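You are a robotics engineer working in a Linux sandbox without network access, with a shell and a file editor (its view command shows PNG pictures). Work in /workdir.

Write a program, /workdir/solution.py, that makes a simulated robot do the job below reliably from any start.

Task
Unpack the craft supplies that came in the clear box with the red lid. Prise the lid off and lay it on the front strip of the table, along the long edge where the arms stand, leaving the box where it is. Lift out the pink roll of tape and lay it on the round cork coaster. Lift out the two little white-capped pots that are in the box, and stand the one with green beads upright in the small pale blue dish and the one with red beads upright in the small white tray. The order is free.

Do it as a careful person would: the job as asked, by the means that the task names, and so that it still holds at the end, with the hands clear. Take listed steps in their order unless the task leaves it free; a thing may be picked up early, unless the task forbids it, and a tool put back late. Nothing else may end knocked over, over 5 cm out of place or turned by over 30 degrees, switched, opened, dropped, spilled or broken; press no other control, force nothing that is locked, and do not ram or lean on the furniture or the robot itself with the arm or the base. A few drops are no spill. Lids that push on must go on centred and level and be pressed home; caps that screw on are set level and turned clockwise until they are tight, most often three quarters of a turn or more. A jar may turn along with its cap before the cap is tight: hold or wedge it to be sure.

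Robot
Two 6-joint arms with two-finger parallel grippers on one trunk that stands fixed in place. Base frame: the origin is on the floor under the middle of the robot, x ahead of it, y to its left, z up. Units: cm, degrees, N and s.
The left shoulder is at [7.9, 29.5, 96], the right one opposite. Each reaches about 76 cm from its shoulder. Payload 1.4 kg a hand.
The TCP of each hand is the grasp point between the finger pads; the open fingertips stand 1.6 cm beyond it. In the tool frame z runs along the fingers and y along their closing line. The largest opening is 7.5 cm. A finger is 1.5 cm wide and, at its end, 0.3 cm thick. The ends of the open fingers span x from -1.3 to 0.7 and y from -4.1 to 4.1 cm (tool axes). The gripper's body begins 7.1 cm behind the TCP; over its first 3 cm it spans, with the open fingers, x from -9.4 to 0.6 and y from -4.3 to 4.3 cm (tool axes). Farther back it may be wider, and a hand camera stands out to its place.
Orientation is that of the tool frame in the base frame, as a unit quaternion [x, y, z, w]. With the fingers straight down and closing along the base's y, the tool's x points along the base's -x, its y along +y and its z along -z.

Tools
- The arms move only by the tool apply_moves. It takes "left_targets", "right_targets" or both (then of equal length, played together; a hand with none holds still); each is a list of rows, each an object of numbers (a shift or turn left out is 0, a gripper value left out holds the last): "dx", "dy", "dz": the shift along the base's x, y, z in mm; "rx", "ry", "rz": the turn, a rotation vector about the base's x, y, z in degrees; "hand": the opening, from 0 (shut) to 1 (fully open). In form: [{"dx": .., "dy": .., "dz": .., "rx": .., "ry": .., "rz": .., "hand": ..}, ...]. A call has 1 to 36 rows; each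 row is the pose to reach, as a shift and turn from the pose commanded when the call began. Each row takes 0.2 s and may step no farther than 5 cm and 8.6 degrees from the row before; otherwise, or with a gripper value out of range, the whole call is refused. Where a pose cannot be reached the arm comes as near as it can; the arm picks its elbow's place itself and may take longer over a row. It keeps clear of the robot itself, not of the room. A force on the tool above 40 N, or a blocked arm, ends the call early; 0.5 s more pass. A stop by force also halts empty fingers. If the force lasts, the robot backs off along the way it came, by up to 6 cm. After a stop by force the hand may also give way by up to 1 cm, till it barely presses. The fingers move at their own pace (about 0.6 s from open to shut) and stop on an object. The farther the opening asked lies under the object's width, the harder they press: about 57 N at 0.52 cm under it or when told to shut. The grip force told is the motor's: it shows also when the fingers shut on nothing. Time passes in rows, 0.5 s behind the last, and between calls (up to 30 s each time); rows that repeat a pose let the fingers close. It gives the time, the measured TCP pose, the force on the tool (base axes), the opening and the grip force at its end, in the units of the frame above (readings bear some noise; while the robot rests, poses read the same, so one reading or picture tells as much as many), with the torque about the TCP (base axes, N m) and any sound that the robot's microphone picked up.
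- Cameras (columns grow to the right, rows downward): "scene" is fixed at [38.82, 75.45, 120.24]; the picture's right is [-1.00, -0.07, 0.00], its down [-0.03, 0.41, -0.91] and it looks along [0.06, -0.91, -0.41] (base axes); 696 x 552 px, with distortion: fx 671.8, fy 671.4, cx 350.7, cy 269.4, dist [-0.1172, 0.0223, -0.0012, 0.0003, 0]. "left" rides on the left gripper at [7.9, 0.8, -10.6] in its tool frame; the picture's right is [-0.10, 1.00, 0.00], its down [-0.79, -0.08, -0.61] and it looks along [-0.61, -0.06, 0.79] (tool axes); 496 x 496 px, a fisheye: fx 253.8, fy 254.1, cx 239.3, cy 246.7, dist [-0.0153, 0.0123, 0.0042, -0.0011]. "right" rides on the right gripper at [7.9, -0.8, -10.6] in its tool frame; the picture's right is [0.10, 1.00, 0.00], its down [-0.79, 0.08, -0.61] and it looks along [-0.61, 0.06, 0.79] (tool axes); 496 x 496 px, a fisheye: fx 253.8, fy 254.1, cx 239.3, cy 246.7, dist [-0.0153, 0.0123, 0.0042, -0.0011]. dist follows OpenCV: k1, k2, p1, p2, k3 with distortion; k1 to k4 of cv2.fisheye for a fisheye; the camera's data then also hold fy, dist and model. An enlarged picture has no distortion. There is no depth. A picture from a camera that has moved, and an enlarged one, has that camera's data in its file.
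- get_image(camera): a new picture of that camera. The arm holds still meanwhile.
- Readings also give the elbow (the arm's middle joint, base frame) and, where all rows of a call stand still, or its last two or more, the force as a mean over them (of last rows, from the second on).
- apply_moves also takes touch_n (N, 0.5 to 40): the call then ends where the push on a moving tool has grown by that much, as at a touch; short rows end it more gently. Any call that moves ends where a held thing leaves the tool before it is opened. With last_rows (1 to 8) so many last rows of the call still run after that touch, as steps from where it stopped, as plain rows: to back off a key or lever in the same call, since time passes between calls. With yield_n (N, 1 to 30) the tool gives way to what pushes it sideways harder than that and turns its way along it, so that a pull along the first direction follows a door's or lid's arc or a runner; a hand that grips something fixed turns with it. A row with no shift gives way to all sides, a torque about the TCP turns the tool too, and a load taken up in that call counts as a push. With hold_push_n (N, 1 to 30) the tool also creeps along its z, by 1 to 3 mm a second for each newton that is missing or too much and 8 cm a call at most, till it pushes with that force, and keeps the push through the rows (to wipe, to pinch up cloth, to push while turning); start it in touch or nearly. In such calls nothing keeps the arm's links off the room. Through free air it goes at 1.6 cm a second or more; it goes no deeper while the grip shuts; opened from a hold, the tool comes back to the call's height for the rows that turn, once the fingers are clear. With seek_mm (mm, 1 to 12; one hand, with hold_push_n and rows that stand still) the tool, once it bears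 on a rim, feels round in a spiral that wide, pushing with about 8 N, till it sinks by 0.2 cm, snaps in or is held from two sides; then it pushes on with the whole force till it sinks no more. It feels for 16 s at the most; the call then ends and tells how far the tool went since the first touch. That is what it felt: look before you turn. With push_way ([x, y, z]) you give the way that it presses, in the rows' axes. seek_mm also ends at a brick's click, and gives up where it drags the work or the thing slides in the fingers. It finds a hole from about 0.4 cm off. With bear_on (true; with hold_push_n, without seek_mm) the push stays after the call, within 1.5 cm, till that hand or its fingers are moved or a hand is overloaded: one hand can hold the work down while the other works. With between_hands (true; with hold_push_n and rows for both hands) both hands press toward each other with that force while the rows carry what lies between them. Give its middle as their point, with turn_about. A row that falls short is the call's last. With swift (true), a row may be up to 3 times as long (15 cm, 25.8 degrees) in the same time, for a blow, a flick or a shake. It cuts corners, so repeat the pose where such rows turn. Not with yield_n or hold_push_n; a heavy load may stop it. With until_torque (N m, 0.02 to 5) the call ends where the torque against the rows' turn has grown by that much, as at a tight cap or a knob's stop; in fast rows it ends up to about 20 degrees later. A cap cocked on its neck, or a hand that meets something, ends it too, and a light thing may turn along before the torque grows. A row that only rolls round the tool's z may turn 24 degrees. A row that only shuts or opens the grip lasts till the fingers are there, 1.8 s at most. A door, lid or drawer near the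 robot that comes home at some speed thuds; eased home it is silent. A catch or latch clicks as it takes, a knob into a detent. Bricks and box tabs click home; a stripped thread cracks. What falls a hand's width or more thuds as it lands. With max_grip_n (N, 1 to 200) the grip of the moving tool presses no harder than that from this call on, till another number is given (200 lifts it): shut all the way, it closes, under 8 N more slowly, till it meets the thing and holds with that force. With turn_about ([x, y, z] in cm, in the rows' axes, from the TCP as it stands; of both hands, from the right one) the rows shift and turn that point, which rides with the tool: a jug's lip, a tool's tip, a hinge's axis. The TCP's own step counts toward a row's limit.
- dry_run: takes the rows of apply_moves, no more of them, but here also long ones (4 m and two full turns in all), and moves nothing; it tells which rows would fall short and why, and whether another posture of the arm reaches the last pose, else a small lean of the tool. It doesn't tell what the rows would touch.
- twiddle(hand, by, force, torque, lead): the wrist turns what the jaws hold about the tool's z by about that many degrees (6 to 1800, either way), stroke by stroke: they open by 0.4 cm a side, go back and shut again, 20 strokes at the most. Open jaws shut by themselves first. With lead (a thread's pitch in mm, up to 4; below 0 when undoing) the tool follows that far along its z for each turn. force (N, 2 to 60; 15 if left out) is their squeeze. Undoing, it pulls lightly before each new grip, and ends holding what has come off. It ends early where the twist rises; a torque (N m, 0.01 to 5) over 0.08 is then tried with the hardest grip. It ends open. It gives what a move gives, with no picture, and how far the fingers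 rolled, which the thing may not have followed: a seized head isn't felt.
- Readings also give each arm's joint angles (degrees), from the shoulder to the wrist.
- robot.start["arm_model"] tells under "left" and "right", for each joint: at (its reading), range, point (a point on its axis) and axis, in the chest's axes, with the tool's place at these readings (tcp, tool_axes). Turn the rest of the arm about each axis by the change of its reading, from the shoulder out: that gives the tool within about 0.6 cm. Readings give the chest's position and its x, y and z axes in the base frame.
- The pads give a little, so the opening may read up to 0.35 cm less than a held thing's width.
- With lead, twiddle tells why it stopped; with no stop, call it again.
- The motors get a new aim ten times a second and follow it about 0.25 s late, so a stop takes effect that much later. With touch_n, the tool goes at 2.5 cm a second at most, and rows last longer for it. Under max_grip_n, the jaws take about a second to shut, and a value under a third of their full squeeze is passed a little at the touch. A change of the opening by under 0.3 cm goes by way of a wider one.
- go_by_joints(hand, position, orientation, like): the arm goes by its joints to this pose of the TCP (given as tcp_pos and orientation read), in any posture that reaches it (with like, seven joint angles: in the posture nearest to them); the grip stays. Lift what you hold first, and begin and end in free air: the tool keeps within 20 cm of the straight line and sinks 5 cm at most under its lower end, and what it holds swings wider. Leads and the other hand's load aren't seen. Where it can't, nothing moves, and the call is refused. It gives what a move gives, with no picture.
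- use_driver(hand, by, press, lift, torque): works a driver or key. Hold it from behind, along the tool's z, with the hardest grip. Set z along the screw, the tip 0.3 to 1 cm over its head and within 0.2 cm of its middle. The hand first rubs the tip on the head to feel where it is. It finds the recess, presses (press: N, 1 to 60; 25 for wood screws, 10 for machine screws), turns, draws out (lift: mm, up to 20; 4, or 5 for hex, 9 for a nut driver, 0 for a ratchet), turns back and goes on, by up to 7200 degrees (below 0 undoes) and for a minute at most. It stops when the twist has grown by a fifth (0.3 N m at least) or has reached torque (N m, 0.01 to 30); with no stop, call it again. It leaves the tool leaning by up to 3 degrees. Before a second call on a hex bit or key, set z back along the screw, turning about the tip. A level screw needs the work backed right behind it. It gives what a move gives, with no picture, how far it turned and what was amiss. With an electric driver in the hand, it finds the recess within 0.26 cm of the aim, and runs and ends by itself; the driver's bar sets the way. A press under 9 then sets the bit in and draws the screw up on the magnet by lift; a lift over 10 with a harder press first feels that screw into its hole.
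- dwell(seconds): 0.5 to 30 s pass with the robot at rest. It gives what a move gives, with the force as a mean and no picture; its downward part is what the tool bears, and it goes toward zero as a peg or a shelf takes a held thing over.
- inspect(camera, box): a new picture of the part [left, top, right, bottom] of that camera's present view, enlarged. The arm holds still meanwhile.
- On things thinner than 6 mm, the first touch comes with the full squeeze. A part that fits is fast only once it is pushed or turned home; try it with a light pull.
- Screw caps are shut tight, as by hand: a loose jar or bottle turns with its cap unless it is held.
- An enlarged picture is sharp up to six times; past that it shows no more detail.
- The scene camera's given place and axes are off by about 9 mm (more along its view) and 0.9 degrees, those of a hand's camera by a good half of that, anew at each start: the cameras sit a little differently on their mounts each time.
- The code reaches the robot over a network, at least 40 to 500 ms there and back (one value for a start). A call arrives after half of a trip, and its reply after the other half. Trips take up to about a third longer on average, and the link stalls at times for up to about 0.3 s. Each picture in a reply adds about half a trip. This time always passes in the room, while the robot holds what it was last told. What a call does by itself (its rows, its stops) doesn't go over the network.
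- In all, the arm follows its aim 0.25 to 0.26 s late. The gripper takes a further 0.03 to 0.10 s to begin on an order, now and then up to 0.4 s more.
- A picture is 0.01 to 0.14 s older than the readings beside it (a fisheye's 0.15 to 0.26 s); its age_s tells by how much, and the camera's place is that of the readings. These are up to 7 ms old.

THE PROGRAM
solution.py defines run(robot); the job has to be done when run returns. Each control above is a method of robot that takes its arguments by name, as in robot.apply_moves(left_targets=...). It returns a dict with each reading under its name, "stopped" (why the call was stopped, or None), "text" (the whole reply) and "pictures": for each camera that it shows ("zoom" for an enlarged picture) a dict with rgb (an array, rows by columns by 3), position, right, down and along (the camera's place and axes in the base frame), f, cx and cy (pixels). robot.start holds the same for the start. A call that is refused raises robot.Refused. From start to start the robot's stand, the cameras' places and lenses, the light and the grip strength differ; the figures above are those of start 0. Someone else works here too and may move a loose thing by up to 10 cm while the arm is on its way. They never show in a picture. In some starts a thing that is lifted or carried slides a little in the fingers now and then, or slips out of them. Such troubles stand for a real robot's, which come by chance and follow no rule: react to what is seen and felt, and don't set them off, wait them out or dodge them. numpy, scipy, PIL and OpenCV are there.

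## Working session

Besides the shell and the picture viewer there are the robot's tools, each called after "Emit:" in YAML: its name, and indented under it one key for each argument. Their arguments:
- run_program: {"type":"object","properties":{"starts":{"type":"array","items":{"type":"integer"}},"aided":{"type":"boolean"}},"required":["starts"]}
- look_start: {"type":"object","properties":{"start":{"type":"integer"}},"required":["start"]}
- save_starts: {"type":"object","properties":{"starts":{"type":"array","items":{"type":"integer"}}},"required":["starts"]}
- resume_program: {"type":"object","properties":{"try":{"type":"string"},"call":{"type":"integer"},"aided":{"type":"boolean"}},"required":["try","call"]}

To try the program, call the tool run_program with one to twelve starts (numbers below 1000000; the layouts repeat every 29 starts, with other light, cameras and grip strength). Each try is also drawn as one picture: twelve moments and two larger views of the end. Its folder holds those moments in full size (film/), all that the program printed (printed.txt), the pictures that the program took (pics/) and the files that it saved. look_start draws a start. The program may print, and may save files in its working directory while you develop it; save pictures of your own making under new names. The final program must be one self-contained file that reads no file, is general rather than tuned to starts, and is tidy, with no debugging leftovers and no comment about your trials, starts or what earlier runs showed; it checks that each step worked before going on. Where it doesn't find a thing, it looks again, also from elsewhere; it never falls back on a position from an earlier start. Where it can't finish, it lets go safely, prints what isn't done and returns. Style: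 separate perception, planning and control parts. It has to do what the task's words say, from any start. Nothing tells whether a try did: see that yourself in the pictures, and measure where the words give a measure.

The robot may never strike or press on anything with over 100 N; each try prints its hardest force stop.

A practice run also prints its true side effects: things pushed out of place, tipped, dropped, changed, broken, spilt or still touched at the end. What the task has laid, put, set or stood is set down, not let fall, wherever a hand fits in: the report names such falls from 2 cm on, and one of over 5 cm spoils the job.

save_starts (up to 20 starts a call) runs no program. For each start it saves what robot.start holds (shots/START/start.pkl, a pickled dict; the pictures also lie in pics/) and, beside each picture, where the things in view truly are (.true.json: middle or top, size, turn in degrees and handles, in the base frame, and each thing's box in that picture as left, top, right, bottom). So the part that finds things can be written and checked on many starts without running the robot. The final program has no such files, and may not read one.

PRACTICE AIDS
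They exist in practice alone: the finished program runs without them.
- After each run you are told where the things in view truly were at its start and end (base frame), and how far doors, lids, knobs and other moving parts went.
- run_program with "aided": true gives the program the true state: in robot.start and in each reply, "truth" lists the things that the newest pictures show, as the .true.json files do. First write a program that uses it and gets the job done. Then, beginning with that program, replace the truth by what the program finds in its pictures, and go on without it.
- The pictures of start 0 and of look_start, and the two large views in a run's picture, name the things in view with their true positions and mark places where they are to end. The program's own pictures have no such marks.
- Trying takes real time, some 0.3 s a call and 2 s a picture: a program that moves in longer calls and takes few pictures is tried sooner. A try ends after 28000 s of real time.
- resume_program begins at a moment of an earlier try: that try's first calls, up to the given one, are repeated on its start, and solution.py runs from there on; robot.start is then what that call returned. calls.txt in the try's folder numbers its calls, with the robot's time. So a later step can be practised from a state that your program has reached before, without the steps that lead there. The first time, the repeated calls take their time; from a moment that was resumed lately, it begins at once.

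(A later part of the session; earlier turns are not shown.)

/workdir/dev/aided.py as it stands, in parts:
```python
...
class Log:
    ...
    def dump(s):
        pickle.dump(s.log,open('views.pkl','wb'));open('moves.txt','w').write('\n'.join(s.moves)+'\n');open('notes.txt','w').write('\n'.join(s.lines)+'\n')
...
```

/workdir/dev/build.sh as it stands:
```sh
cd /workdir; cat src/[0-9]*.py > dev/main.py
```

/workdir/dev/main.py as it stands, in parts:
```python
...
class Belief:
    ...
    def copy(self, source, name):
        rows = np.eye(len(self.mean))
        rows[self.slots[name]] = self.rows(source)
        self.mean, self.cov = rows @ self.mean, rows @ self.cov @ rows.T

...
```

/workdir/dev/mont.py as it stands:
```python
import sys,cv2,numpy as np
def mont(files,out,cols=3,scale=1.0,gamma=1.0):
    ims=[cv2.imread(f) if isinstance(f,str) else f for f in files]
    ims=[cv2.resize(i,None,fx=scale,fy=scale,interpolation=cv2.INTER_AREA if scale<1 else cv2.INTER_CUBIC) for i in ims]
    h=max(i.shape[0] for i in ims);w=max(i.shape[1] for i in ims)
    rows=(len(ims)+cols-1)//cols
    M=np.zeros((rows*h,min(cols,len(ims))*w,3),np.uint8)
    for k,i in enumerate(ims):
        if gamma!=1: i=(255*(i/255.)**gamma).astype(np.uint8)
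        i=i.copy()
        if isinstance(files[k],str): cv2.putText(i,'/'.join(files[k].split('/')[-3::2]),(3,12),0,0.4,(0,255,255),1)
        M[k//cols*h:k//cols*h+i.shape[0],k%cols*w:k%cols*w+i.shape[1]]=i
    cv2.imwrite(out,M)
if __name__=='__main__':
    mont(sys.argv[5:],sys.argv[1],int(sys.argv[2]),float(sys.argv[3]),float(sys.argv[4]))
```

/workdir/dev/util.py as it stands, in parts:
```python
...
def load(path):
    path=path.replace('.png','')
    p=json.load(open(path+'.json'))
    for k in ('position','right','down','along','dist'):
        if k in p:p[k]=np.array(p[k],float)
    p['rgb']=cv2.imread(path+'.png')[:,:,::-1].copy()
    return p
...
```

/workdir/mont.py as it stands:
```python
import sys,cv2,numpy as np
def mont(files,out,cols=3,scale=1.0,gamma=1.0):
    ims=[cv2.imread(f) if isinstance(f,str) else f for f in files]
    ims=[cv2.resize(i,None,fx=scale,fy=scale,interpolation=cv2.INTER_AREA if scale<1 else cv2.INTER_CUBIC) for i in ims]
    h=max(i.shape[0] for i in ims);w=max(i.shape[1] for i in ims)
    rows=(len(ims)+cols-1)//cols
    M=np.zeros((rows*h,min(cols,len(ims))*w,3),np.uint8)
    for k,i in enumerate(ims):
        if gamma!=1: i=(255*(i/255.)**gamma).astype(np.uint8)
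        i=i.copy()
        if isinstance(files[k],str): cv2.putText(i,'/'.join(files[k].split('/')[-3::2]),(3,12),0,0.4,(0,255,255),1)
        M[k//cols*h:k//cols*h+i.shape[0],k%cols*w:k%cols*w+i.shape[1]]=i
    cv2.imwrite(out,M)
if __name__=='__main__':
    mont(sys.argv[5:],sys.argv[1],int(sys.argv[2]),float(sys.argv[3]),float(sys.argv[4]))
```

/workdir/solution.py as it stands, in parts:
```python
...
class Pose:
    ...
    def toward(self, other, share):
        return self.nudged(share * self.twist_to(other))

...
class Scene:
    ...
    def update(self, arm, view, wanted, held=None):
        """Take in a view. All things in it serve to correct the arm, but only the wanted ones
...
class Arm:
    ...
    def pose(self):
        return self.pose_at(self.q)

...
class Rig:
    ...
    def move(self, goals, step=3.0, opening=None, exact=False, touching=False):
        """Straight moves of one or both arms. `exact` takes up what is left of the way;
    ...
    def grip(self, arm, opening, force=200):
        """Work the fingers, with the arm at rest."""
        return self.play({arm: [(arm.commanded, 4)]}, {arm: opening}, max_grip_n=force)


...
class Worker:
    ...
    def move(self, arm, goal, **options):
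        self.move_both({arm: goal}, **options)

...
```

Emit:
run_program:
  starts: [140,141,142,143,144,145,146,147,148,149,150,151]

```text
start 140: the program ran to its end; ended at 299 s after 171 calls; force stops 0; side effects: none; picture: runs/050_start140/film.png
truly, at the start (base frame, cm): food box middle [46.0, 7.0, 77.0], turned 0.0 degrees; roll of washi tape middle [41.5, 7.0, 75.1], turned -90.0 degrees; round cork coaster middle [58.0, -5.0, 74.2], turned -90.0 degrees; pot of green drills middle [46.2, 7.0, 76.6], turned -90.0 degrees; small glazed dish middle [60.2, 7.2, 74.8], turned -90.0 degrees; pot of red drills middle [50.8, 7.0, 76.6], turned -90.0 degrees; white drill tray middle [62.0, 18.5, 74.5], turned -96.0 degrees; lid middle [46.0, 7.0, 79.9], turned 0.0 degrees; pink drill pen middle [57.0, 17.5, 74.6], turned -87.0 degrees; lid of the clear wax pot middle [59.8, 29.0, 75.4], turned -90.0 degrees; piece of pink wax middle [59.8, 29.0, 74.8], turned -40.0 degrees; clear wax pot middle [59.8, 29.0, 74.7], turned -90.0 degrees; lid of the clear wax pot middle [61.5, 33.5, 75.4], turned -90.0 degrees; piece of pink wax middle [61.5, 33.5, 74.8], turned -65.0 degrees; blue drill pen middle [58.5, -25.0, 74.6], turned -102.0 degrees; clear wax pot middle [61.5, 33.5, 74.7], turned -90.0 degrees
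truly, at the end (base frame, cm): food box middle [46.0, 7.0, 77.0], turned 0.0 degrees; roll of washi tape middle [57.8, -5.0, 75.2], turned -161.0 degrees; round cork coaster middle [58.1, -5.0, 74.2], turned -90.0 degrees; pot of green drills middle [60.3, 7.4, 76.6], turned -127.0 degrees; small glazed dish middle [60.2, 7.2, 74.8], turned -90.0 degrees; pot of red drills middle [62.2, 18.4, 76.5], turned -115.0 degrees; white drill tray middle [62.0, 18.5, 74.5], turned -96.0 degrees; lid middle [36.5, 26.2, 75.3], turned -90.0 degrees; multi-placer of the blue drill pen middle [57.2, -30.9, 74.4], turned -102.0 degrees; lid of the clear wax pot middle [59.8, 29.0, 75.4], turned -90.0 degrees; piece of pink wax middle [59.8, 29.0, 74.8], turned -40.0 degrees; clear wax pot middle [59.8, 29.0, 74.7], turned -90.0 degrees; blue flat-backed gem middle [59.1, -37.0, 74.4], turned -90.0 degrees; blue drill pen middle [58.5, -25.0, 74.6], turned -102.0 degrees; pink drill pen middle [57.0, 17.5, 74.6], turned -87.0 degrees; lid of the clear wax pot middle [61.5, 33.5, 75.4], turned -90.0 degrees
truly, parts that move: upper arm of the tweezers turns from 0 (shut) to 3 (open) degrees: -0 at the start, -0 to -0 on the way, -0 at the end
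All is done.

start 141: the program ran to its end; ended at 274 s after 160 calls; force stops 0; side effects: none; picture: runs/050_start141/film.png
truly, at the start (base frame, cm): food box middle [36.0, -3.0, 77.0], turned 0.0 degrees; roll of washi tape middle [31.5, -3.0, 75.1], turned -90.0 degrees; round cork coaster middle [48.0, -15.0, 74.2], turned -90.0 degrees; pot of green drills middle [36.2, -3.0, 76.6], turned -90.0 degrees; small glazed dish middle [50.2, -2.8, 74.8], turned -90.0 degrees; pot of red drills middle [40.8, -3.0, 76.6], turned -90.0 degrees; white drill tray middle [52.0, 8.5, 74.5], turned -96.0 degrees; lid middle [36.0, -3.0, 79.9], turned 0.0 degrees; multi-placer of the pink drill pen middle [47.3, 1.5, 74.4], turned -87.0 degrees; pink drill pen middle [47.0, 7.5, 74.6], turned -87.0 degrees; blue drill pen middle [48.5, -35.0, 74.6], turned -102.0 degrees; lid of the clear wax pot middle [49.8, 19.0, 75.4], turned -90.0 degrees; piece of pink wax middle [49.8, 19.0, 74.8], turned -40.0 degrees; clear wax pot middle [49.8, 19.0, 74.7], turned -90.0 degrees; multi-placer of the blue drill pen middle [47.2, -40.9, 74.4], turned -102.0 degrees; lid of the clear wax pot middle [51.5, 23.5, 75.4], turned -90.0 degrees
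truly, at the end (base frame, cm): food box middle [36.6, -3.2, 77.0], turned 0.0 degrees; roll of washi tape middle [47.9, -15.1, 75.2], turned -161.0 degrees; round cork coaster middle [48.1, -15.0, 74.2], turned -90.0 degrees; pot of green drills middle [50.0, -3.0, 76.6], turned -112.0 degrees; small glazed dish middle [50.2, -2.8, 74.8], turned -90.0 degrees; pot of red drills middle [51.8, 8.8, 76.5], turned -99.0 degrees; white drill tray middle [52.0, 8.5, 74.5], turned -96.0 degrees; lid middle [26.1, -22.0, 75.3], turned 89.0 degrees; blue drill pen middle [48.5, -35.0, 74.6], turned -102.0 degrees; multi-placer of the blue drill pen middle [47.2, -40.9, 74.4], turned -102.0 degrees; lid of the clear wax pot middle [51.5, 23.5, 75.4], turned -90.0 degrees; lid of the clear wax pot middle [49.8, 19.0, 75.4], turned -90.0 degrees; piece of pink wax middle [51.5, 23.5, 74.8], turned -65.0 degrees; clear wax pot middle [51.5, 23.5, 74.7], turned -90.0 degrees; piece of pink wax middle [49.8, 19.0, 74.8], turned -40.0 degrees; clear wax pot middle [49.8, 19.0, 74.7], turned -90.0 degrees
truly, parts that move: upper arm of the tweezers turns from 0 (shut) to 3 (open) degrees: -0 at the start, -0 to -0 on the way, -0 at the end
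All is done.

start 142: the program ran to its end; ended at 322 s after 169 calls; force stops 0; side effects: none; picture: runs/050_start142/film.png
truly, at the start (base frame, cm): food box middle [46.0, 2.0, 77.0], turned 0.0 degrees; roll of washi tape middle [41.5, 2.0, 75.1], turned -90.0 degrees; round cork coaster middle [58.0, -10.0, 74.2], turned -90.0 degrees; pot of green drills middle [46.2, 2.0, 76.6], turned -90.0 degrees; small glazed dish middle [60.2, 2.2, 74.8], turned -90.0 degrees; pot of red drills middle [50.8, 2.0, 76.6], turned -90.0 degrees; white drill tray middle [62.0, 13.5, 74.5], turned -96.0 degrees; lid middle [46.0, 2.0, 79.9], turned 0.0 degrees; pink drill pen middle [57.0, 12.5, 74.6], turned -87.0 degrees; lid of the clear wax pot middle [59.8, 24.0, 75.4], turned -90.0 degrees; piece of pink wax middle [59.8, 24.0, 74.8], turned -40.0 degrees; clear wax pot middle [59.8, 24.0, 74.7], turned -90.0 degrees; lid of the clear wax pot middle [61.5, 28.5, 75.4], turned -90.0 degrees; piece of pink wax middle [61.5, 28.5, 74.8], turned -65.0 degrees; clear wax pot middle [61.5, 28.5, 74.7], turned -90.0 degrees; cream drawstring pouch middle [64.8, 37.8, 75.3]
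truly, at the end (base frame, cm): food box middle [46.1, 1.9, 77.0], turned -1.0 degrees; roll of washi tape middle [58.1, -10.0, 75.2], turned -156.0 degrees; round cork coaster middle [58.1, -10.0, 74.2], turned -90.0 degrees; pot of green drills middle [60.4, 2.1, 76.6], turned -108.0 degrees; small glazed dish middle [60.2, 2.2, 74.8], turned -90.0 degrees; pot of red drills middle [61.9, 13.2, 76.5], turned -121.0 degrees; white drill tray middle [62.0, 13.5, 74.5], turned -96.0 degrees; lid middle [37.2, 21.2, 75.3], turned -90.0 degrees; multi-placer of the blue drill pen middle [57.2, -35.9, 74.4], turned -102.0 degrees; blue drill pen middle [58.5, -30.0, 74.6], turned -102.0 degrees; lid of the clear wax pot middle [59.8, 24.0, 75.4], turned -90.0 degrees; piece of pink wax middle [59.8, 24.0, 74.8], turned -40.0 degrees; clear wax pot middle [59.8, 24.0, 74.7], turned -90.0 degrees; lid of the clear wax pot middle [61.5, 28.5, 75.4], turned -90.0 degrees; piece of pink wax middle [61.5, 28.5, 74.8], turned -65.0 degrees; clear wax pot middle [61.5, 28.5, 74.7], turned -90.0 degrees
truly, parts that move: upper arm of the tweezers turns from 0 (shut) to 3 (open) degrees: -0 at the start, -0 to -0 on the way, -0 at the end
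All is done.

start 143: the program ran to its end; ended at 322 s after 167 calls; force stops 0; side effects: none; picture: runs/050_start143/film.png
truly, at the start (base frame, cm): food box middle [41.0, -3.0, 77.0], turned 0.0 degrees; roll of washi tape middle [36.5, -3.0, 75.1], turned -90.0 degrees; round cork coaster middle [53.0, -15.0, 74.2], turned -90.0 degrees; pot of green drills middle [41.2, -3.0, 76.6], turned -90.0 degrees; small glazed dish middle [55.2, -2.8, 74.8], turned -90.0 degrees; pot of red drills middle [45.8, -3.0, 76.6], turned -90.0 degrees; white drill tray middle [57.0, 8.5, 74.5], turned -96.0 degrees; lid middle [41.0, -3.0, 79.9], turned 0.0 degrees; pink drill pen middle [52.0, 7.5, 74.6], turned -87.0 degrees; lid of the clear wax pot middle [54.8, 19.0, 75.4], turned -90.0 degrees; piece of pink wax middle [54.8, 19.0, 74.8], turned -40.0 degrees; clear wax pot middle [54.8, 19.0, 74.7], turned -90.0 degrees; lid of the clear wax pot middle [56.5, 23.5, 75.4], turned -90.0 degrees; piece of pink wax middle [56.5, 23.5, 74.8], turned -65.0 degrees; clear wax pot middle [56.5, 23.5, 74.7], turned -90.0 degrees; blue drill pen middle [53.5, -35.0, 74.6], turned -102.0 degrees
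truly, at the end (base frame, cm): food box middle [41.2, -3.1, 77.0], turned -1.0 degrees; roll of washi tape middle [53.3, -15.0, 75.2], turned -165.0 degrees; round cork coaster middle [53.0, -15.0, 74.2], turned -90.0 degrees; pot of green drills middle [55.1, -2.7, 76.6], turned -113.0 degrees; small glazed dish middle [55.2, -2.8, 74.8], turned -90.0 degrees; pot of red drills middle [56.9, 8.7, 76.5], turned -112.0 degrees; white drill tray middle [57.0, 8.5, 74.5], turned -96.0 degrees; lid middle [31.9, -22.7, 75.3], turned 90.0 degrees; blue drill pen middle [53.5, -35.0, 74.6], turned -102.0 degrees; lid of the clear wax pot middle [56.5, 23.5, 75.4], turned -90.0 degrees; lid of the clear wax pot middle [54.8, 19.0, 75.4], turned -90.0 degrees; piece of pink wax middle [56.5, 23.5, 74.8], turned -65.0 degrees; piece of pink wax middle [54.8, 19.0, 74.8], turned -40.0 degrees; clear wax pot middle [56.5, 23.5, 74.7], turned -90.0 degrees; clear wax pot middle [54.8, 19.0, 74.7], turned -90.0 degrees; green drill tray middle [55.0, -47.0, 74.5], turned -82.0 degrees
truly, parts that move: upper arm of the tweezers turns from 0 (shut) to 3 (open) degrees: -0 at the start, -0 to -0 on the way, -0 at the end
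All is done.

start 144: the program ran to its end; ended at 309 s after 163 calls; force stops 0; side effects: none; picture: runs/050_start144/film.png
truly, at the start (base frame, cm): food box middle [36.0, 2.0, 77.0], turned 0.0 degrees; roll of washi tape middle [31.5, 2.0, 75.1], turned -90.0 degrees; round cork coaster middle [48.0, -10.0, 74.2], turned -90.0 degrees; pot of green drills middle [36.2, 2.0, 76.6], turned -90.0 degrees; small glazed dish middle [50.2, 2.2, 74.8], turned -90.0 degrees; pot of red drills middle [40.8, 2.0, 76.6], turned -90.0 degrees; white drill tray middle [52.0, 13.5, 74.5], turned -96.0 degrees; lid middle [36.0, 2.0, 79.9], turned 0.0 degrees; pink drill pen middle [47.0, 12.5, 74.6], turned -87.0 degrees; multi-placer of the pink drill pen middle [47.3, 6.5, 74.4], turned -87.0 degrees; lid of the clear wax pot middle [49.8, 24.0, 75.4], turned -90.0 degrees; piece of pink wax middle [49.8, 24.0, 74.8], turned -40.0 degrees; clear wax pot middle [49.8, 24.0, 74.7], turned -90.0 degrees; blue drill pen middle [48.5, -30.0, 74.6], turned -102.0 degrees; lid of the clear wax pot middle [51.5, 28.5, 75.4], turned -90.0 degrees; piece of pink wax middle [51.5, 28.5, 74.8], turned -65.0 degrees
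truly, at the end (base frame, cm): food box middle [36.1, 1.6, 77.0], turned 0.0 degrees; roll of washi tape middle [48.1, -9.9, 75.2], turned -160.0 degrees; round cork coaster middle [48.0, -10.0, 74.2], turned -90.0 degrees; pot of green drills middle [50.3, 2.3, 76.6], turned -96.0 degrees; small glazed dish middle [50.2, 2.2, 74.8], turned -90.0 degrees; pot of red drills middle [52.0, 13.6, 76.5], turned -109.0 degrees; white drill tray middle [52.0, 13.5, 74.5], turned -96.0 degrees; lid middle [25.8, 20.8, 75.3], turned -90.0 degrees; multi-placer of the blue drill pen middle [47.2, -35.9, 74.4], turned -102.0 degrees; blue drill pen middle [48.5, -30.0, 74.6], turned -102.0 degrees; lid of the clear wax pot middle [49.8, 24.0, 75.4], turned -90.0 degrees; lid of the clear wax pot middle [51.5, 28.5, 75.4], turned -90.0 degrees; piece of pink wax middle [49.8, 24.0, 74.8], turned -40.0 degrees; clear wax pot middle [49.8, 24.0, 74.7], turned -90.0 degrees; piece of pink wax middle [51.5, 28.5, 74.8], turned -65.0 degrees; clear wax pot middle [51.5, 28.5, 74.7], turned -90.0 degrees
truly, parts that move: upper arm of the tweezers turns from 0 (shut) to 3 (open) degrees: -0 at the start, -0 to -0 on the way, -0 at the end
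All is done.

start 145: the program ran to its end; ended at 326 s after 167 calls; force stops 0; side effects: none; picture: runs/050_start145/film.png
truly, at the start (base frame, cm): food box middle [46.0, 7.0, 77.0], turned 0.0 degrees; roll of washi tape middle [41.5, 7.0, 75.1], turned -90.0 degrees; round cork coaster middle [58.0, -5.0, 74.2], turned -90.0 degrees; pot of green drills middle [46.2, 7.0, 76.6], turned -90.0 degrees; small glazed dish middle [60.2, 7.2, 74.8], turned -90.0 degrees; pot of red drills middle [50.8, 7.0, 76.6], turned -90.0 degrees; white drill tray middle [62.0, 18.5, 74.5], turned -96.0 degrees; lid middle [46.0, 7.0, 79.9], turned 0.0 degrees; pink drill pen middle [57.0, 17.5, 74.6], turned -87.0 degrees; lid of the clear wax pot middle [59.8, 29.0, 75.4], turned -90.0 degrees; multi-placer of the pink drill pen middle [57.3, 11.5, 74.4], turned -87.0 degrees; piece of pink wax middle [59.8, 29.0, 74.8], turned -40.0 degrees; clear wax pot middle [59.8, 29.0, 74.7], turned -90.0 degrees; lid of the clear wax pot middle [61.5, 33.5, 75.4], turned -90.0 degrees; piece of pink wax middle [61.5, 33.5, 74.8], turned -65.0 degrees; clear wax pot middle [61.5, 33.5, 74.7], turned -90.0 degrees
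truly, at the end (base frame, cm): food box middle [46.1, 6.8, 77.0], turned 0.0 degrees; roll of washi tape middle [57.7, -5.4, 75.2], turned -163.0 degrees; round cork coaster middle [58.2, -4.9, 74.2], turned -90.0 degrees; pot of green drills middle [60.3, 7.2, 76.6], turned -112.0 degrees; small glazed dish middle [60.2, 7.2, 74.8], turned -90.0 degrees; pot of red drills middle [62.3, 18.3, 76.5], turned -114.0 degrees; white drill tray middle [62.3, 18.4, 74.5], turned -96.0 degrees; lid middle [36.9, 26.1, 75.3], turned -91.0 degrees; multi-placer of the blue drill pen middle [57.2, -30.9, 74.4], turned -102.0 degrees; lid of the clear wax pot middle [59.8, 29.0, 75.4], turned -90.0 degrees; piece of pink wax middle [59.8, 29.0, 74.8], turned -40.0 degrees; clear wax pot middle [59.8, 29.0, 74.7], turned -90.0 degrees; blue flat-backed gem middle [59.1, -37.0, 74.4], turned -90.0 degrees; blue drill pen middle [58.5, -25.0, 74.6], turned -102.0 degrees; pink drill pen middle [57.0, 17.5, 74.6], turned -87.0 degrees; yellow flat-backed gem middle [59.4, -39.7, 74.4], turned -90.0 degrees
truly, parts that move: upper arm of the tweezers turns from 0 (shut) to 3 (open) degrees: -0 at the start, -0 to -0 on the way, -0 at the end
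All is done.

start 146: the program ran to its end; ended at 275 s after 161 calls; force stops 0; side effects: none; picture: runs/050_start146/film.png
truly, at the start (base frame, cm): food box middle [36.0, -3.0, 77.0], turned 0.0 degrees; roll of washi tape middle [31.5, -3.0, 75.1], turned -90.0 degrees; round cork coaster middle [48.0, -15.0, 74.2], turned -90.0 degrees; pot of green drills middle [36.2, -3.0, 76.6], turned -90.0 degrees; small glazed dish middle [50.2, -2.8, 74.8], turned -90.0 degrees; pot of red drills middle [40.8, -3.0, 76.6], turned -90.0 degrees; white drill tray middle [52.0, 8.5, 74.5], turned -96.0 degrees; lid middle [36.0, -3.0, 79.9], turned 0.0 degrees; pink drill pen middle [47.0, 7.5, 74.6], turned -87.0 degrees; multi-placer of the pink drill pen middle [47.3, 1.5, 74.4], turned -87.0 degrees; lid of the clear wax pot middle [49.8, 19.0, 75.4], turned -90.0 degrees; piece of pink wax middle [49.8, 19.0, 74.8], turned -40.0 degrees; clear wax pot middle [49.8, 19.0, 74.7], turned -90.0 degrees; lid of the clear wax pot middle [51.5, 23.5, 75.4], turned -90.0 degrees; piece of pink wax middle [51.5, 23.5, 74.8], turned -65.0 degrees; clear wax pot middle [51.5, 23.5, 74.7], turned -90.0 degrees
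truly, at the end (base frame, cm): food box middle [36.4, -3.1, 77.0], turned 0.0 degrees; roll of washi tape middle [48.1, -15.2, 75.2], turned -157.0 degrees; round cork coaster middle [48.0, -15.0, 74.2], turned -90.0 degrees; pot of green drills middle [50.0, -2.9, 76.6], turned -101.0 degrees; small glazed dish middle [50.2, -2.8, 74.8], turned -90.0 degrees; pot of red drills middle [51.8, 8.6, 76.5], turned -114.0 degrees; white drill tray middle [52.0, 8.5, 74.5], turned -96.0 degrees; lid middle [26.3, -22.5, 75.3], turned 90.0 degrees; blue drill pen middle [48.5, -35.0, 74.6], turned -102.0 degrees; lid of the clear wax pot middle [51.5, 23.5, 75.4], turned -90.0 degrees; lid of the clear wax pot middle [49.8, 19.0, 75.4], turned -90.0 degrees; piece of pink wax middle [51.5, 23.5, 74.8], turned -65.0 degrees; clear wax pot middle [51.5, 23.5, 74.7], turned -90.0 degrees; piece of pink wax middle [49.8, 19.0, 74.8], turned -40.0 degrees; clear wax pot middle [49.8, 19.0, 74.7], turned -90.0 degrees; cream drawstring pouch middle [54.8, 32.8, 75.3]
truly, parts that move: upper arm of the tweezers turns from 0 (shut) to 3 (open) degrees: -0 at the start, -0 to -0 on the way, -0 at the end
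All is done.

start 147: the program ran to its end; ended at 331 s after 171 calls; force stops 0; side effects: none; picture: runs/050_start147/film.png
truly, at the start (base frame, cm): food box middle [46.0, 2.0, 77.0], turned 0.0 degrees; roll of washi tape middle [41.5, 2.0, 75.1], turned -90.0 degrees; round cork coaster middle [58.0, -10.0, 74.2], turned -90.0 degrees; pot of green drills middle [46.2, 2.0, 76.6], turned -90.0 degrees; small glazed dish middle [60.2, 2.2, 74.8], turned -90.0 degrees; pot of red drills middle [50.8, 2.0, 76.6], turned -90.0 degrees; white drill tray middle [62.0, 13.5, 74.5], turned -96.0 degrees; lid middle [46.0, 2.0, 79.9], turned 0.0 degrees; multi-placer of the pink drill pen middle [57.3, 6.5, 74.4], turned -87.0 degrees; blue drill pen middle [58.5, -30.0, 74.6], turned -102.0 degrees; pink drill pen middle [57.0, 12.5, 74.6], turned -87.0 degrees
truly, at the end (base frame, cm): food box middle [45.9, 1.6, 77.0], turned -1.0 degrees; roll of washi tape middle [57.8, -10.3, 75.2], turned -177.0 degrees; round cork coaster middle [58.0, -10.0, 74.2], turned -90.0 degrees; pot of green drills middle [60.3, 2.3, 76.6], turned -117.0 degrees; small glazed dish middle [60.2, 2.2, 74.8], turned -90.0 degrees; pot of red drills middle [62.4, 13.2, 76.5], turned -105.0 degrees; white drill tray middle [62.0, 13.5, 74.5], turned -96.0 degrees; lid middle [36.6, 21.1, 75.3], turned -90.0 degrees; multi-placer of the blue drill pen middle [57.2, -35.9, 74.4], turned -102.0 degrees; blue drill pen middle [58.5, -30.0, 74.6], turned -102.0 degrees; lid of the clear wax pot middle [59.8, 24.0, 75.4], turned -90.0 degrees; blue flat-backed gem middle [59.1, -42.0, 74.4], turned -90.0 degrees; piece of pink wax middle [59.8, 24.0,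 74.8], turned -40.0 degrees; clear wax pot middle [59.8, 24.0, 74.7], turned -90.0 degrees; lid of the clear wax pot middle [61.5, 28.5, 75.4], turned -90.0 degrees; green drill tray middle [60.0, -42.0, 74.5], turned -82.0 degrees
truly, parts that move: upper arm of the tweezers turns from 0 (shut) to 3 (open) degrees: -0 at the start, -0 to -0 on the way, -0 at the end
All is done.

start 148: the program ran to its end; ended at 274 s after 163 calls; force stops 0; side effects: none; picture: runs/050_start148/film.png
truly, at the start (base frame, cm): food box middle [41.0, -3.0, 77.0], turned 0.0 degrees; roll of washi tape middle [36.5, -3.0, 75.1], turned -90.0 degrees; round cork coaster middle [53.0, -15.0, 74.2], turned -90.0 degrees; pot of green drills middle [41.2, -3.0, 76.6], turned -90.0 degrees; small glazed dish middle [55.2, -2.8, 74.8], turned -90.0 degrees; pot of red drills middle [45.8, -3.0, 76.6], turned -90.0 degrees; white drill tray middle [57.0, 8.5, 74.5], turned -96.0 degrees; lid middle [41.0, -3.0, 79.9], turned 0.0 degrees; pink drill pen middle [52.0, 7.5, 74.6], turned -87.0 degrees; lid of the clear wax pot middle [54.8, 19.0, 75.4], turned -90.0 degrees; multi-placer of the pink drill pen middle [52.3, 1.5, 74.4], turned -87.0 degrees; piece of pink wax middle [54.8, 19.0, 74.8], turned -40.0 degrees; clear wax pot middle [54.8, 19.0, 74.7], turned -90.0 degrees; blue drill pen middle [53.5, -35.0, 74.6], turned -102.0 degrees; lid of the clear wax pot middle [56.5, 23.5, 75.4], turned -90.0 degrees; piece of pink wax middle [56.5, 23.5, 74.8], turned -65.0 degrees
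truly, at the end (base frame, cm): food box middle [41.2, -3.3, 77.0], turned 0.0 degrees; roll of washi tape middle [53.2, -14.9, 75.2], turned -158.0 degrees; round cork coaster middle [53.1, -15.0, 74.2], turned -90.0 degrees; pot of green drills middle [55.2, -3.0, 76.6], turned -132.0 degrees; small glazed dish middle [55.2, -2.8, 74.8], turned -90.0 degrees; pot of red drills middle [57.1, 8.6, 76.5], turned -111.0 degrees; white drill tray middle [57.0, 8.5, 74.5], turned -96.0 degrees; lid middle [31.9, -22.9, 75.3], turned 90.0 degrees; blue drill pen middle [53.5, -35.0, 74.6], turned -102.0 degrees; lid of the clear wax pot middle [56.5, 23.5, 75.4], turned -90.0 degrees; lid of the clear wax pot middle [54.8, 19.0, 75.4], turned -90.0 degrees; piece of pink wax middle [56.5, 23.5, 74.8], turned -65.0 degrees; piece of pink wax middle [54.8, 19.0, 74.8], turned -40.0 degrees; clear wax pot middle [56.5, 23.5, 74.7], turned -90.0 degrees; clear wax pot middle [54.8, 19.0, 74.7], turned -90.0 degrees; green drill tray middle [55.0, -47.0, 74.5], turned -82.0 degrees
truly, parts that move: upper arm of the tweezers turns from 0 (shut) to 3 (open) degrees: -0 at the start, -0 to -0 on the way, -0 at the end
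All is done.

start 149: the program ran to its end; ended at 269 s after 168 calls; force stops 0; side effects: none; picture: runs/050_start149/film.png
truly, at the start (base frame, cm): food box middle [36.0, 2.0, 77.0], turned 0.0 degrees; roll of washi tape middle [31.5, 2.0, 75.1], turned -90.0 degrees; round cork coaster middle [48.0, -10.0, 74.2], turned -90.0 degrees; pot of green drills middle [36.2, 2.0, 76.6], turned -90.0 degrees; small glazed dish middle [50.2, 2.2, 74.8], turned -90.0 degrees; pot of red drills middle [40.8, 2.0, 76.6], turned -90.0 degrees; white drill tray middle [52.0, 13.5, 74.5], turned -96.0 degrees; lid middle [36.0, 2.0, 79.9], turned 0.0 degrees; pink drill pen middle [47.0, 12.5, 74.6], turned -87.0 degrees; blue drill pen middle [48.5, -30.0, 74.6], turned -102.0 degrees; multi-placer of the pink drill pen middle [47.3, 6.5, 74.4], turned -87.0 degrees; lid of the clear wax pot middle [49.8, 24.0, 75.4], turned -90.0 degrees; piece of pink wax middle [49.8, 24.0, 74.8], turned -40.0 degrees; clear wax pot middle [49.8, 24.0, 74.7], turned -90.0 degrees; lid of the clear wax pot middle [51.5, 28.5, 75.4], turned -90.0 degrees; multi-placer of the blue drill pen middle [47.2, -35.9, 74.4], turned -102.0 degrees
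truly, at the end (base frame, cm): food box middle [36.2, 1.7, 77.0], turned -1.0 degrees; roll of washi tape middle [48.2, -10.3, 75.2], turned -164.0 degrees; round cork coaster middle [48.3, -10.3, 74.2], turned -88.0 degrees; pot of green drills middle [50.0, 2.4, 76.6], turned -81.0 degrees; small glazed dish middle [50.2, 2.2, 74.8], turned -90.0 degrees; pot of red drills middle [52.0, 13.6, 76.5], turned -109.0 degrees; white drill tray middle [52.0, 13.5, 74.5], turned -96.0 degrees; lid middle [26.6, 21.4, 75.3], turned -90.0 degrees; multi-placer of the blue drill pen middle [47.2, -35.9, 74.4], turned -102.0 degrees; blue drill pen middle [48.5, -30.0, 74.6], turned -102.0 degrees; lid of the clear wax pot middle [49.8, 24.0, 75.4], turned -90.0 degrees; lid of the clear wax pot middle [51.5, 28.5, 75.4], turned -90.0 degrees; piece of pink wax middle [49.8, 24.0, 74.8], turned -40.0 degrees; clear wax pot middle [49.8, 24.0, 74.7], turned -90.0 degrees; piece of pink wax middle [51.5, 28.5, 74.8], turned -65.0 degrees; clear wax pot middle [51.5, 28.5, 74.7], turned -90.0 degrees
truly, parts that move: upper arm of the tweezers turns from 0 (shut) to 3 (open) degrees: -0 at the start, -0 to -0 on the way, -0 at the end
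All is done.

start 150: the program ran to its end; ended at 310 s after 165 calls; force stops 0; side effects: none; picture: runs/050_start150/film.png
truly, at the start (base frame, cm): food box middle [41.0, 2.0, 77.0], turned 0.0 degrees; roll of washi tape middle [36.5, 2.0, 75.1], turned -90.0 degrees; round cork coaster middle [53.0, -10.0, 74.2], turned -90.0 degrees; pot of green drills middle [41.2, 2.0, 76.6], turned -90.0 degrees; small glazed dish middle [55.2, 2.2, 74.8], turned -90.0 degrees; pot of red drills middle [45.8, 2.0, 76.6], turned -90.0 degrees; white drill tray middle [57.0, 13.5, 74.5], turned -96.0 degrees; lid middle [41.0, 2.0, 79.9], turned 0.0 degrees; pink drill pen middle [52.0, 12.5, 74.6], turned -87.0 degrees; lid of the clear wax pot middle [54.8, 24.0, 75.4], turned -90.0 degrees; piece of pink wax middle [54.8, 24.0, 74.8], turned -40.0 degrees; clear wax pot middle [54.8, 24.0, 74.7], turned -90.0 degrees; lid of the clear wax pot middle [56.5, 28.5, 75.4], turned -90.0 degrees; piece of pink wax middle [56.5, 28.5, 74.8], turned -65.0 degrees; clear wax pot middle [56.5, 28.5, 74.7], turned -90.0 degrees; blue drill pen middle [53.5, -30.0, 74.6], turned -102.0 degrees
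truly, at the end (base frame, cm): food box middle [41.3, 2.0, 77.0], turned 0.0 degrees; roll of washi tape middle [53.2, -9.7, 75.2], turned -156.0 degrees; round cork coaster middle [53.3, -9.9, 74.2], turned -90.0 degrees; pot of green drills middle [55.0, 2.3, 76.6], turned -109.0 degrees; small glazed dish middle [55.2, 2.2, 74.8], turned -90.0 degrees; pot of red drills middle [57.1, 13.6, 76.5], turned -107.0 degrees; white drill tray middle [57.0, 13.5, 74.5], turned -96.0 degrees; lid middle [31.8, 21.4, 75.3], turned -90.0 degrees; multi-placer of the blue drill pen middle [52.2, -35.9, 74.4], turned -102.0 degrees; blue drill pen middle [53.5, -30.0, 74.6], turned -102.0 degrees; lid of the clear wax pot middle [54.8, 24.0, 75.4], turned -90.0 degrees; piece of pink wax middle [54.8, 24.0, 74.8], turned -40.0 degrees; lid of the clear wax pot middle [56.5, 28.5, 75.4], turned -90.0 degrees; clear wax pot middle [54.8, 24.0, 74.7], turned -90.0 degrees; piece of pink wax middle [56.5, 28.5, 74.8], turned -65.0 degrees; clear wax pot middle [56.5, 28.5, 74.7], turned -90.0 degrees
truly, parts that move: upper arm of the tweezers turns from 0 (shut) to 3 (open) degrees: -0 at the start, -0 to -0 on the way, -0 at the end
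All is done.

start 151: the program ran to its end; ended at 277 s after 166 calls; force stops 0; side effects: none; picture: runs/050_start151/film.png
truly, at the start (base frame, cm): food box middle [46.0, 7.0, 77.0], turned 0.0 degrees; roll of washi tape middle [41.5, 7.0, 75.1], turned -90.0 degrees; round cork coaster middle [58.0, -5.0, 74.2], turned -90.0 degrees; pot of green drills middle [46.2, 7.0, 76.6], turned -90.0 degrees; small glazed dish middle [60.2, 7.2, 74.8], turned -90.0 degrees; pot of red drills middle [50.8, 7.0, 76.6], turned -90.0 degrees; white drill tray middle [62.0, 18.5, 74.5], turned -96.0 degrees; lid middle [46.0, 7.0, 79.9], turned 0.0 degrees; pink drill pen middle [57.0, 17.5, 74.6], turned -87.0 degrees; blue drill pen middle [58.5, -25.0, 74.6], turned -102.0 degrees; lid of the clear wax pot middle [59.8, 29.0, 75.4], turned -90.0 degrees; piece of pink wax middle [59.8, 29.0, 74.8], turned -40.0 degrees; clear wax pot middle [59.8, 29.0, 74.7], turned -90.0 degrees; multi-placer of the blue drill pen middle [57.2, -30.9, 74.4], turned -102.0 degrees; lid of the clear wax pot middle [61.5, 33.5, 75.4], turned -90.0 degrees; piece of pink wax middle [61.5, 33.5, 74.8], turned -65.0 degrees
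truly, at the end (base frame, cm): food box middle [45.9, 6.8, 77.0], turned 1.0 degrees; roll of washi tape middle [58.0, -4.9, 75.2], turned -162.0 degrees; round cork coaster middle [58.1, -4.9, 74.2], turned -90.0 degrees; pot of green drills middle [60.4, 7.3, 76.6], turned -111.0 degrees; small glazed dish middle [60.2, 7.2, 74.8], turned -90.0 degrees; pot of red drills middle [62.2, 18.6, 76.5], turned -114.0 degrees; white drill tray middle [62.0, 18.5, 74.5], turned -96.0 degrees; lid middle [36.6, 26.5, 75.3], turned -90.0 degrees; multi-placer of the blue drill pen middle [57.2, -30.9, 74.4], turned -102.0 degrees; red flat-backed gem middle [58.7, -34.3, 74.4], turned -90.0 degrees; blue flat-backed gem middle [59.1, -37.0, 74.4], turned -90.0 degrees; blue drill pen middle [58.5, -25.0, 74.6], turned -102.0 degrees; lid of the clear wax pot middle [59.8, 29.0, 75.4], turned -90.0 degrees; piece of pink wax middle [59.8, 29.0, 74.8], turned -40.0 degrees; clear wax pot middle [59.8, 29.0, 74.7], turned -90.0 degrees; yellow flat-backed gem middle [59.4, -39.7, 74.4], turned -90.0 degrees
truly, parts that move: upper arm of the tweezers turns from 0 (shut) to 3 (open) degrees: -0 at the start, -0 to -0 on the way, -0 at the end
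All is done.
```

```bash
cd /workdir; ls runs/050_start145/film | tail -3; python - <<'E'
import sys,glob,cv2;sys.path.insert(0,'.')
from mont import mont
ims=[]
for n in range(140,152):
    f=sorted(glob.glob('runs/050_start%d/pics/*[tf]t.png'%n)+glob.glob('runs/050_start%d/pics/*right.png'%n))[-1]
    im=cv2.imread(f)[0:300,40:460].copy();cv2.putText(im,str(n),(5,20),0,.7,(0,255,255),2);ims.append(im)
mont(ims,'/tmp/m.png',4,0.85)
E
```

```text
09_224s.png
10_283s.png
11_326s.png
```

View /tmp/m.png

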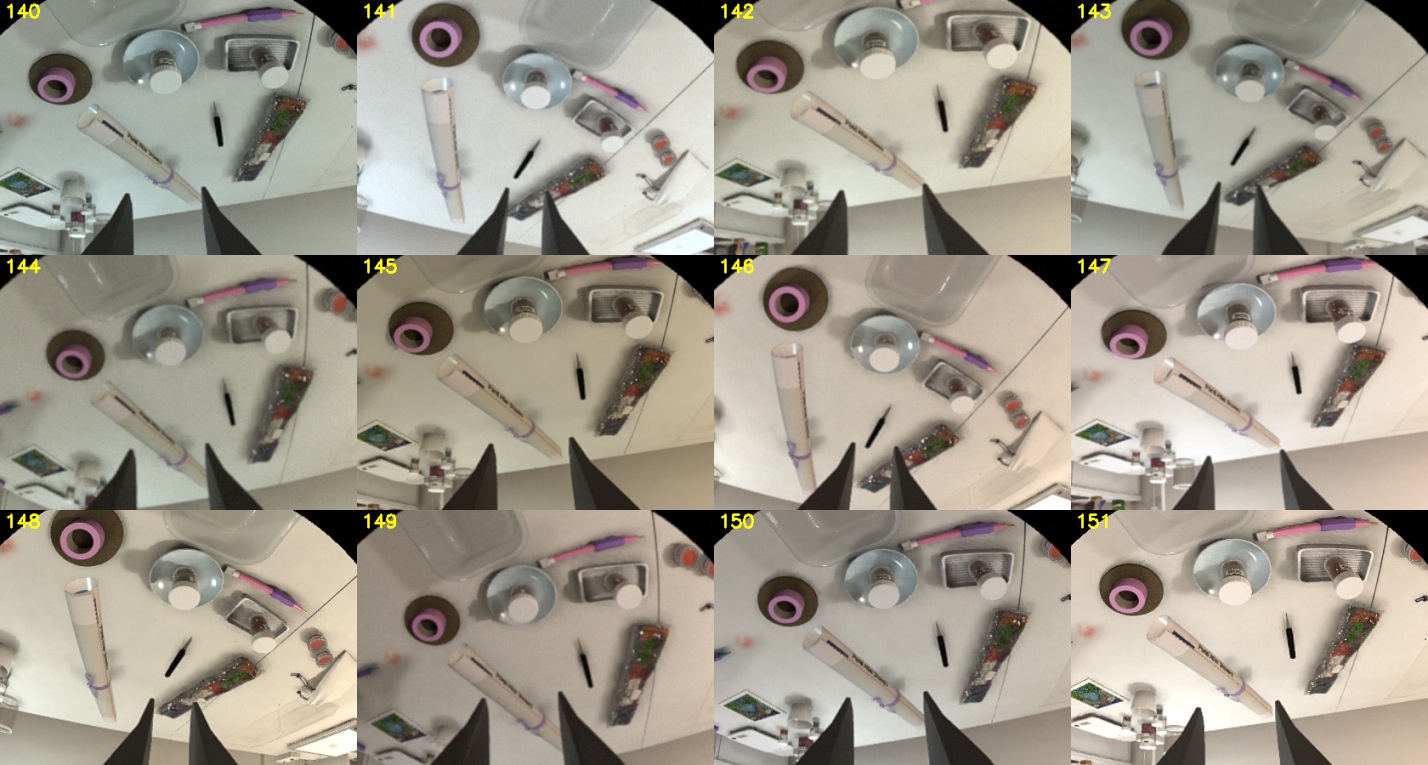

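```bash
cd /workdir && grep -n "getcwd\|start" dev/bench.py | head -5; cat > dev/trouble.py <<'E'
import os,re,json,aided,main
from aided import *
def run(robot):
    import fcntl
    with open('/workdir/dev/cases.json','r+') as f:
        fcntl.flock(f,fcntl.LOCK_EX);cases=json.load(f);case=cases.pop(0);f.seek(0);f.truncate();json.dump(cases,f)
    print('CASE',case)
    todo=[dict(c) for c in case];state=dict(moves=0,held=None)
    def job(robot):
        note0=main.note
        def note(*a):
            note0(*a)
            if a[0]=='hook':
                rig,scene=a[1:];state.update(rig=rig,scene=scene);move=rig.move
                def move2(goals,**o):
                    for c in todo:
                        if c.get('armed') and not c.get('done'):
                            c['after']-=1
                            if c['after']<0:
                                c['done']=1;arm=list(goals)[0]
                                move({arm:arm.pose.toward(goals[arm],c.get('share',.5))},**o)
                                w=arm.opening;rig.grip(arm,w+1.2);robot.dwell(seconds=1);rig.grip(arm,0)
                                note0('DROPPED',c,arm.pose.p);return 'the held thing left the tool'
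                    return move(goals,**o)
                rig.move=move2
            for c in todo:
                if c.get('done') or c.get('armed') or a[0]!=c['on'] or (c.get('name') and a[1]!=c['name']):continue
                c['nth']=c.get('nth',1)-1
                if c['nth']>0:continue
                if 'shift' in c:
                    c['done']=1
                    for n in c['what']: b=state['scene'].belief;b.mean[b.slots[n]]+=c['shift']
                    note0('SHIFTED',c)
                else:c['armed']=1
        main.note=note
        main.run(robot)
    aided.run(robot,job)
E
cat > dev/cases.json <<'E'
[[{"on":"plan","name":"dish","what":["dish"],"shift":[-3,-8,0]},{"on":"plan","name":"tray","what":["tray"],"shift":[-6,7,20]},{"on":"plan","name":"coaster","what":["coaster"],"shift":[-8,-5,0]}],
 [{"on":"hook","what":["lid","box"],"shift":[-3,8,10]},{"on":"plan","name":"tape","what":["box","tape"],"shift":[0,-7,0]}],
 [{"on":"lid grip","after":1,"share":0.9}],
 [{"on":"lid grip","after":0,"share":0.8}],
 [{"on":"lid grip","after":1,"share":0.4}],
 [{"on":"grip","nth":3,"after":1,"share":0.6}],
 [{"on":"grip","nth":1,"after":0,"share":0.4}],
 [{"on":"grip","nth":1,"after":1,"share":0.7}]]
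E
sh dev/build.sh; printf "import sys;sys.path.insert(0,'/workdir/dev')\nfrom trouble import run\n" > solution.py
```

```text
22:    base={k:getattr(main,k) for k in dir(main) if k.startswith('PRISE_')}
```

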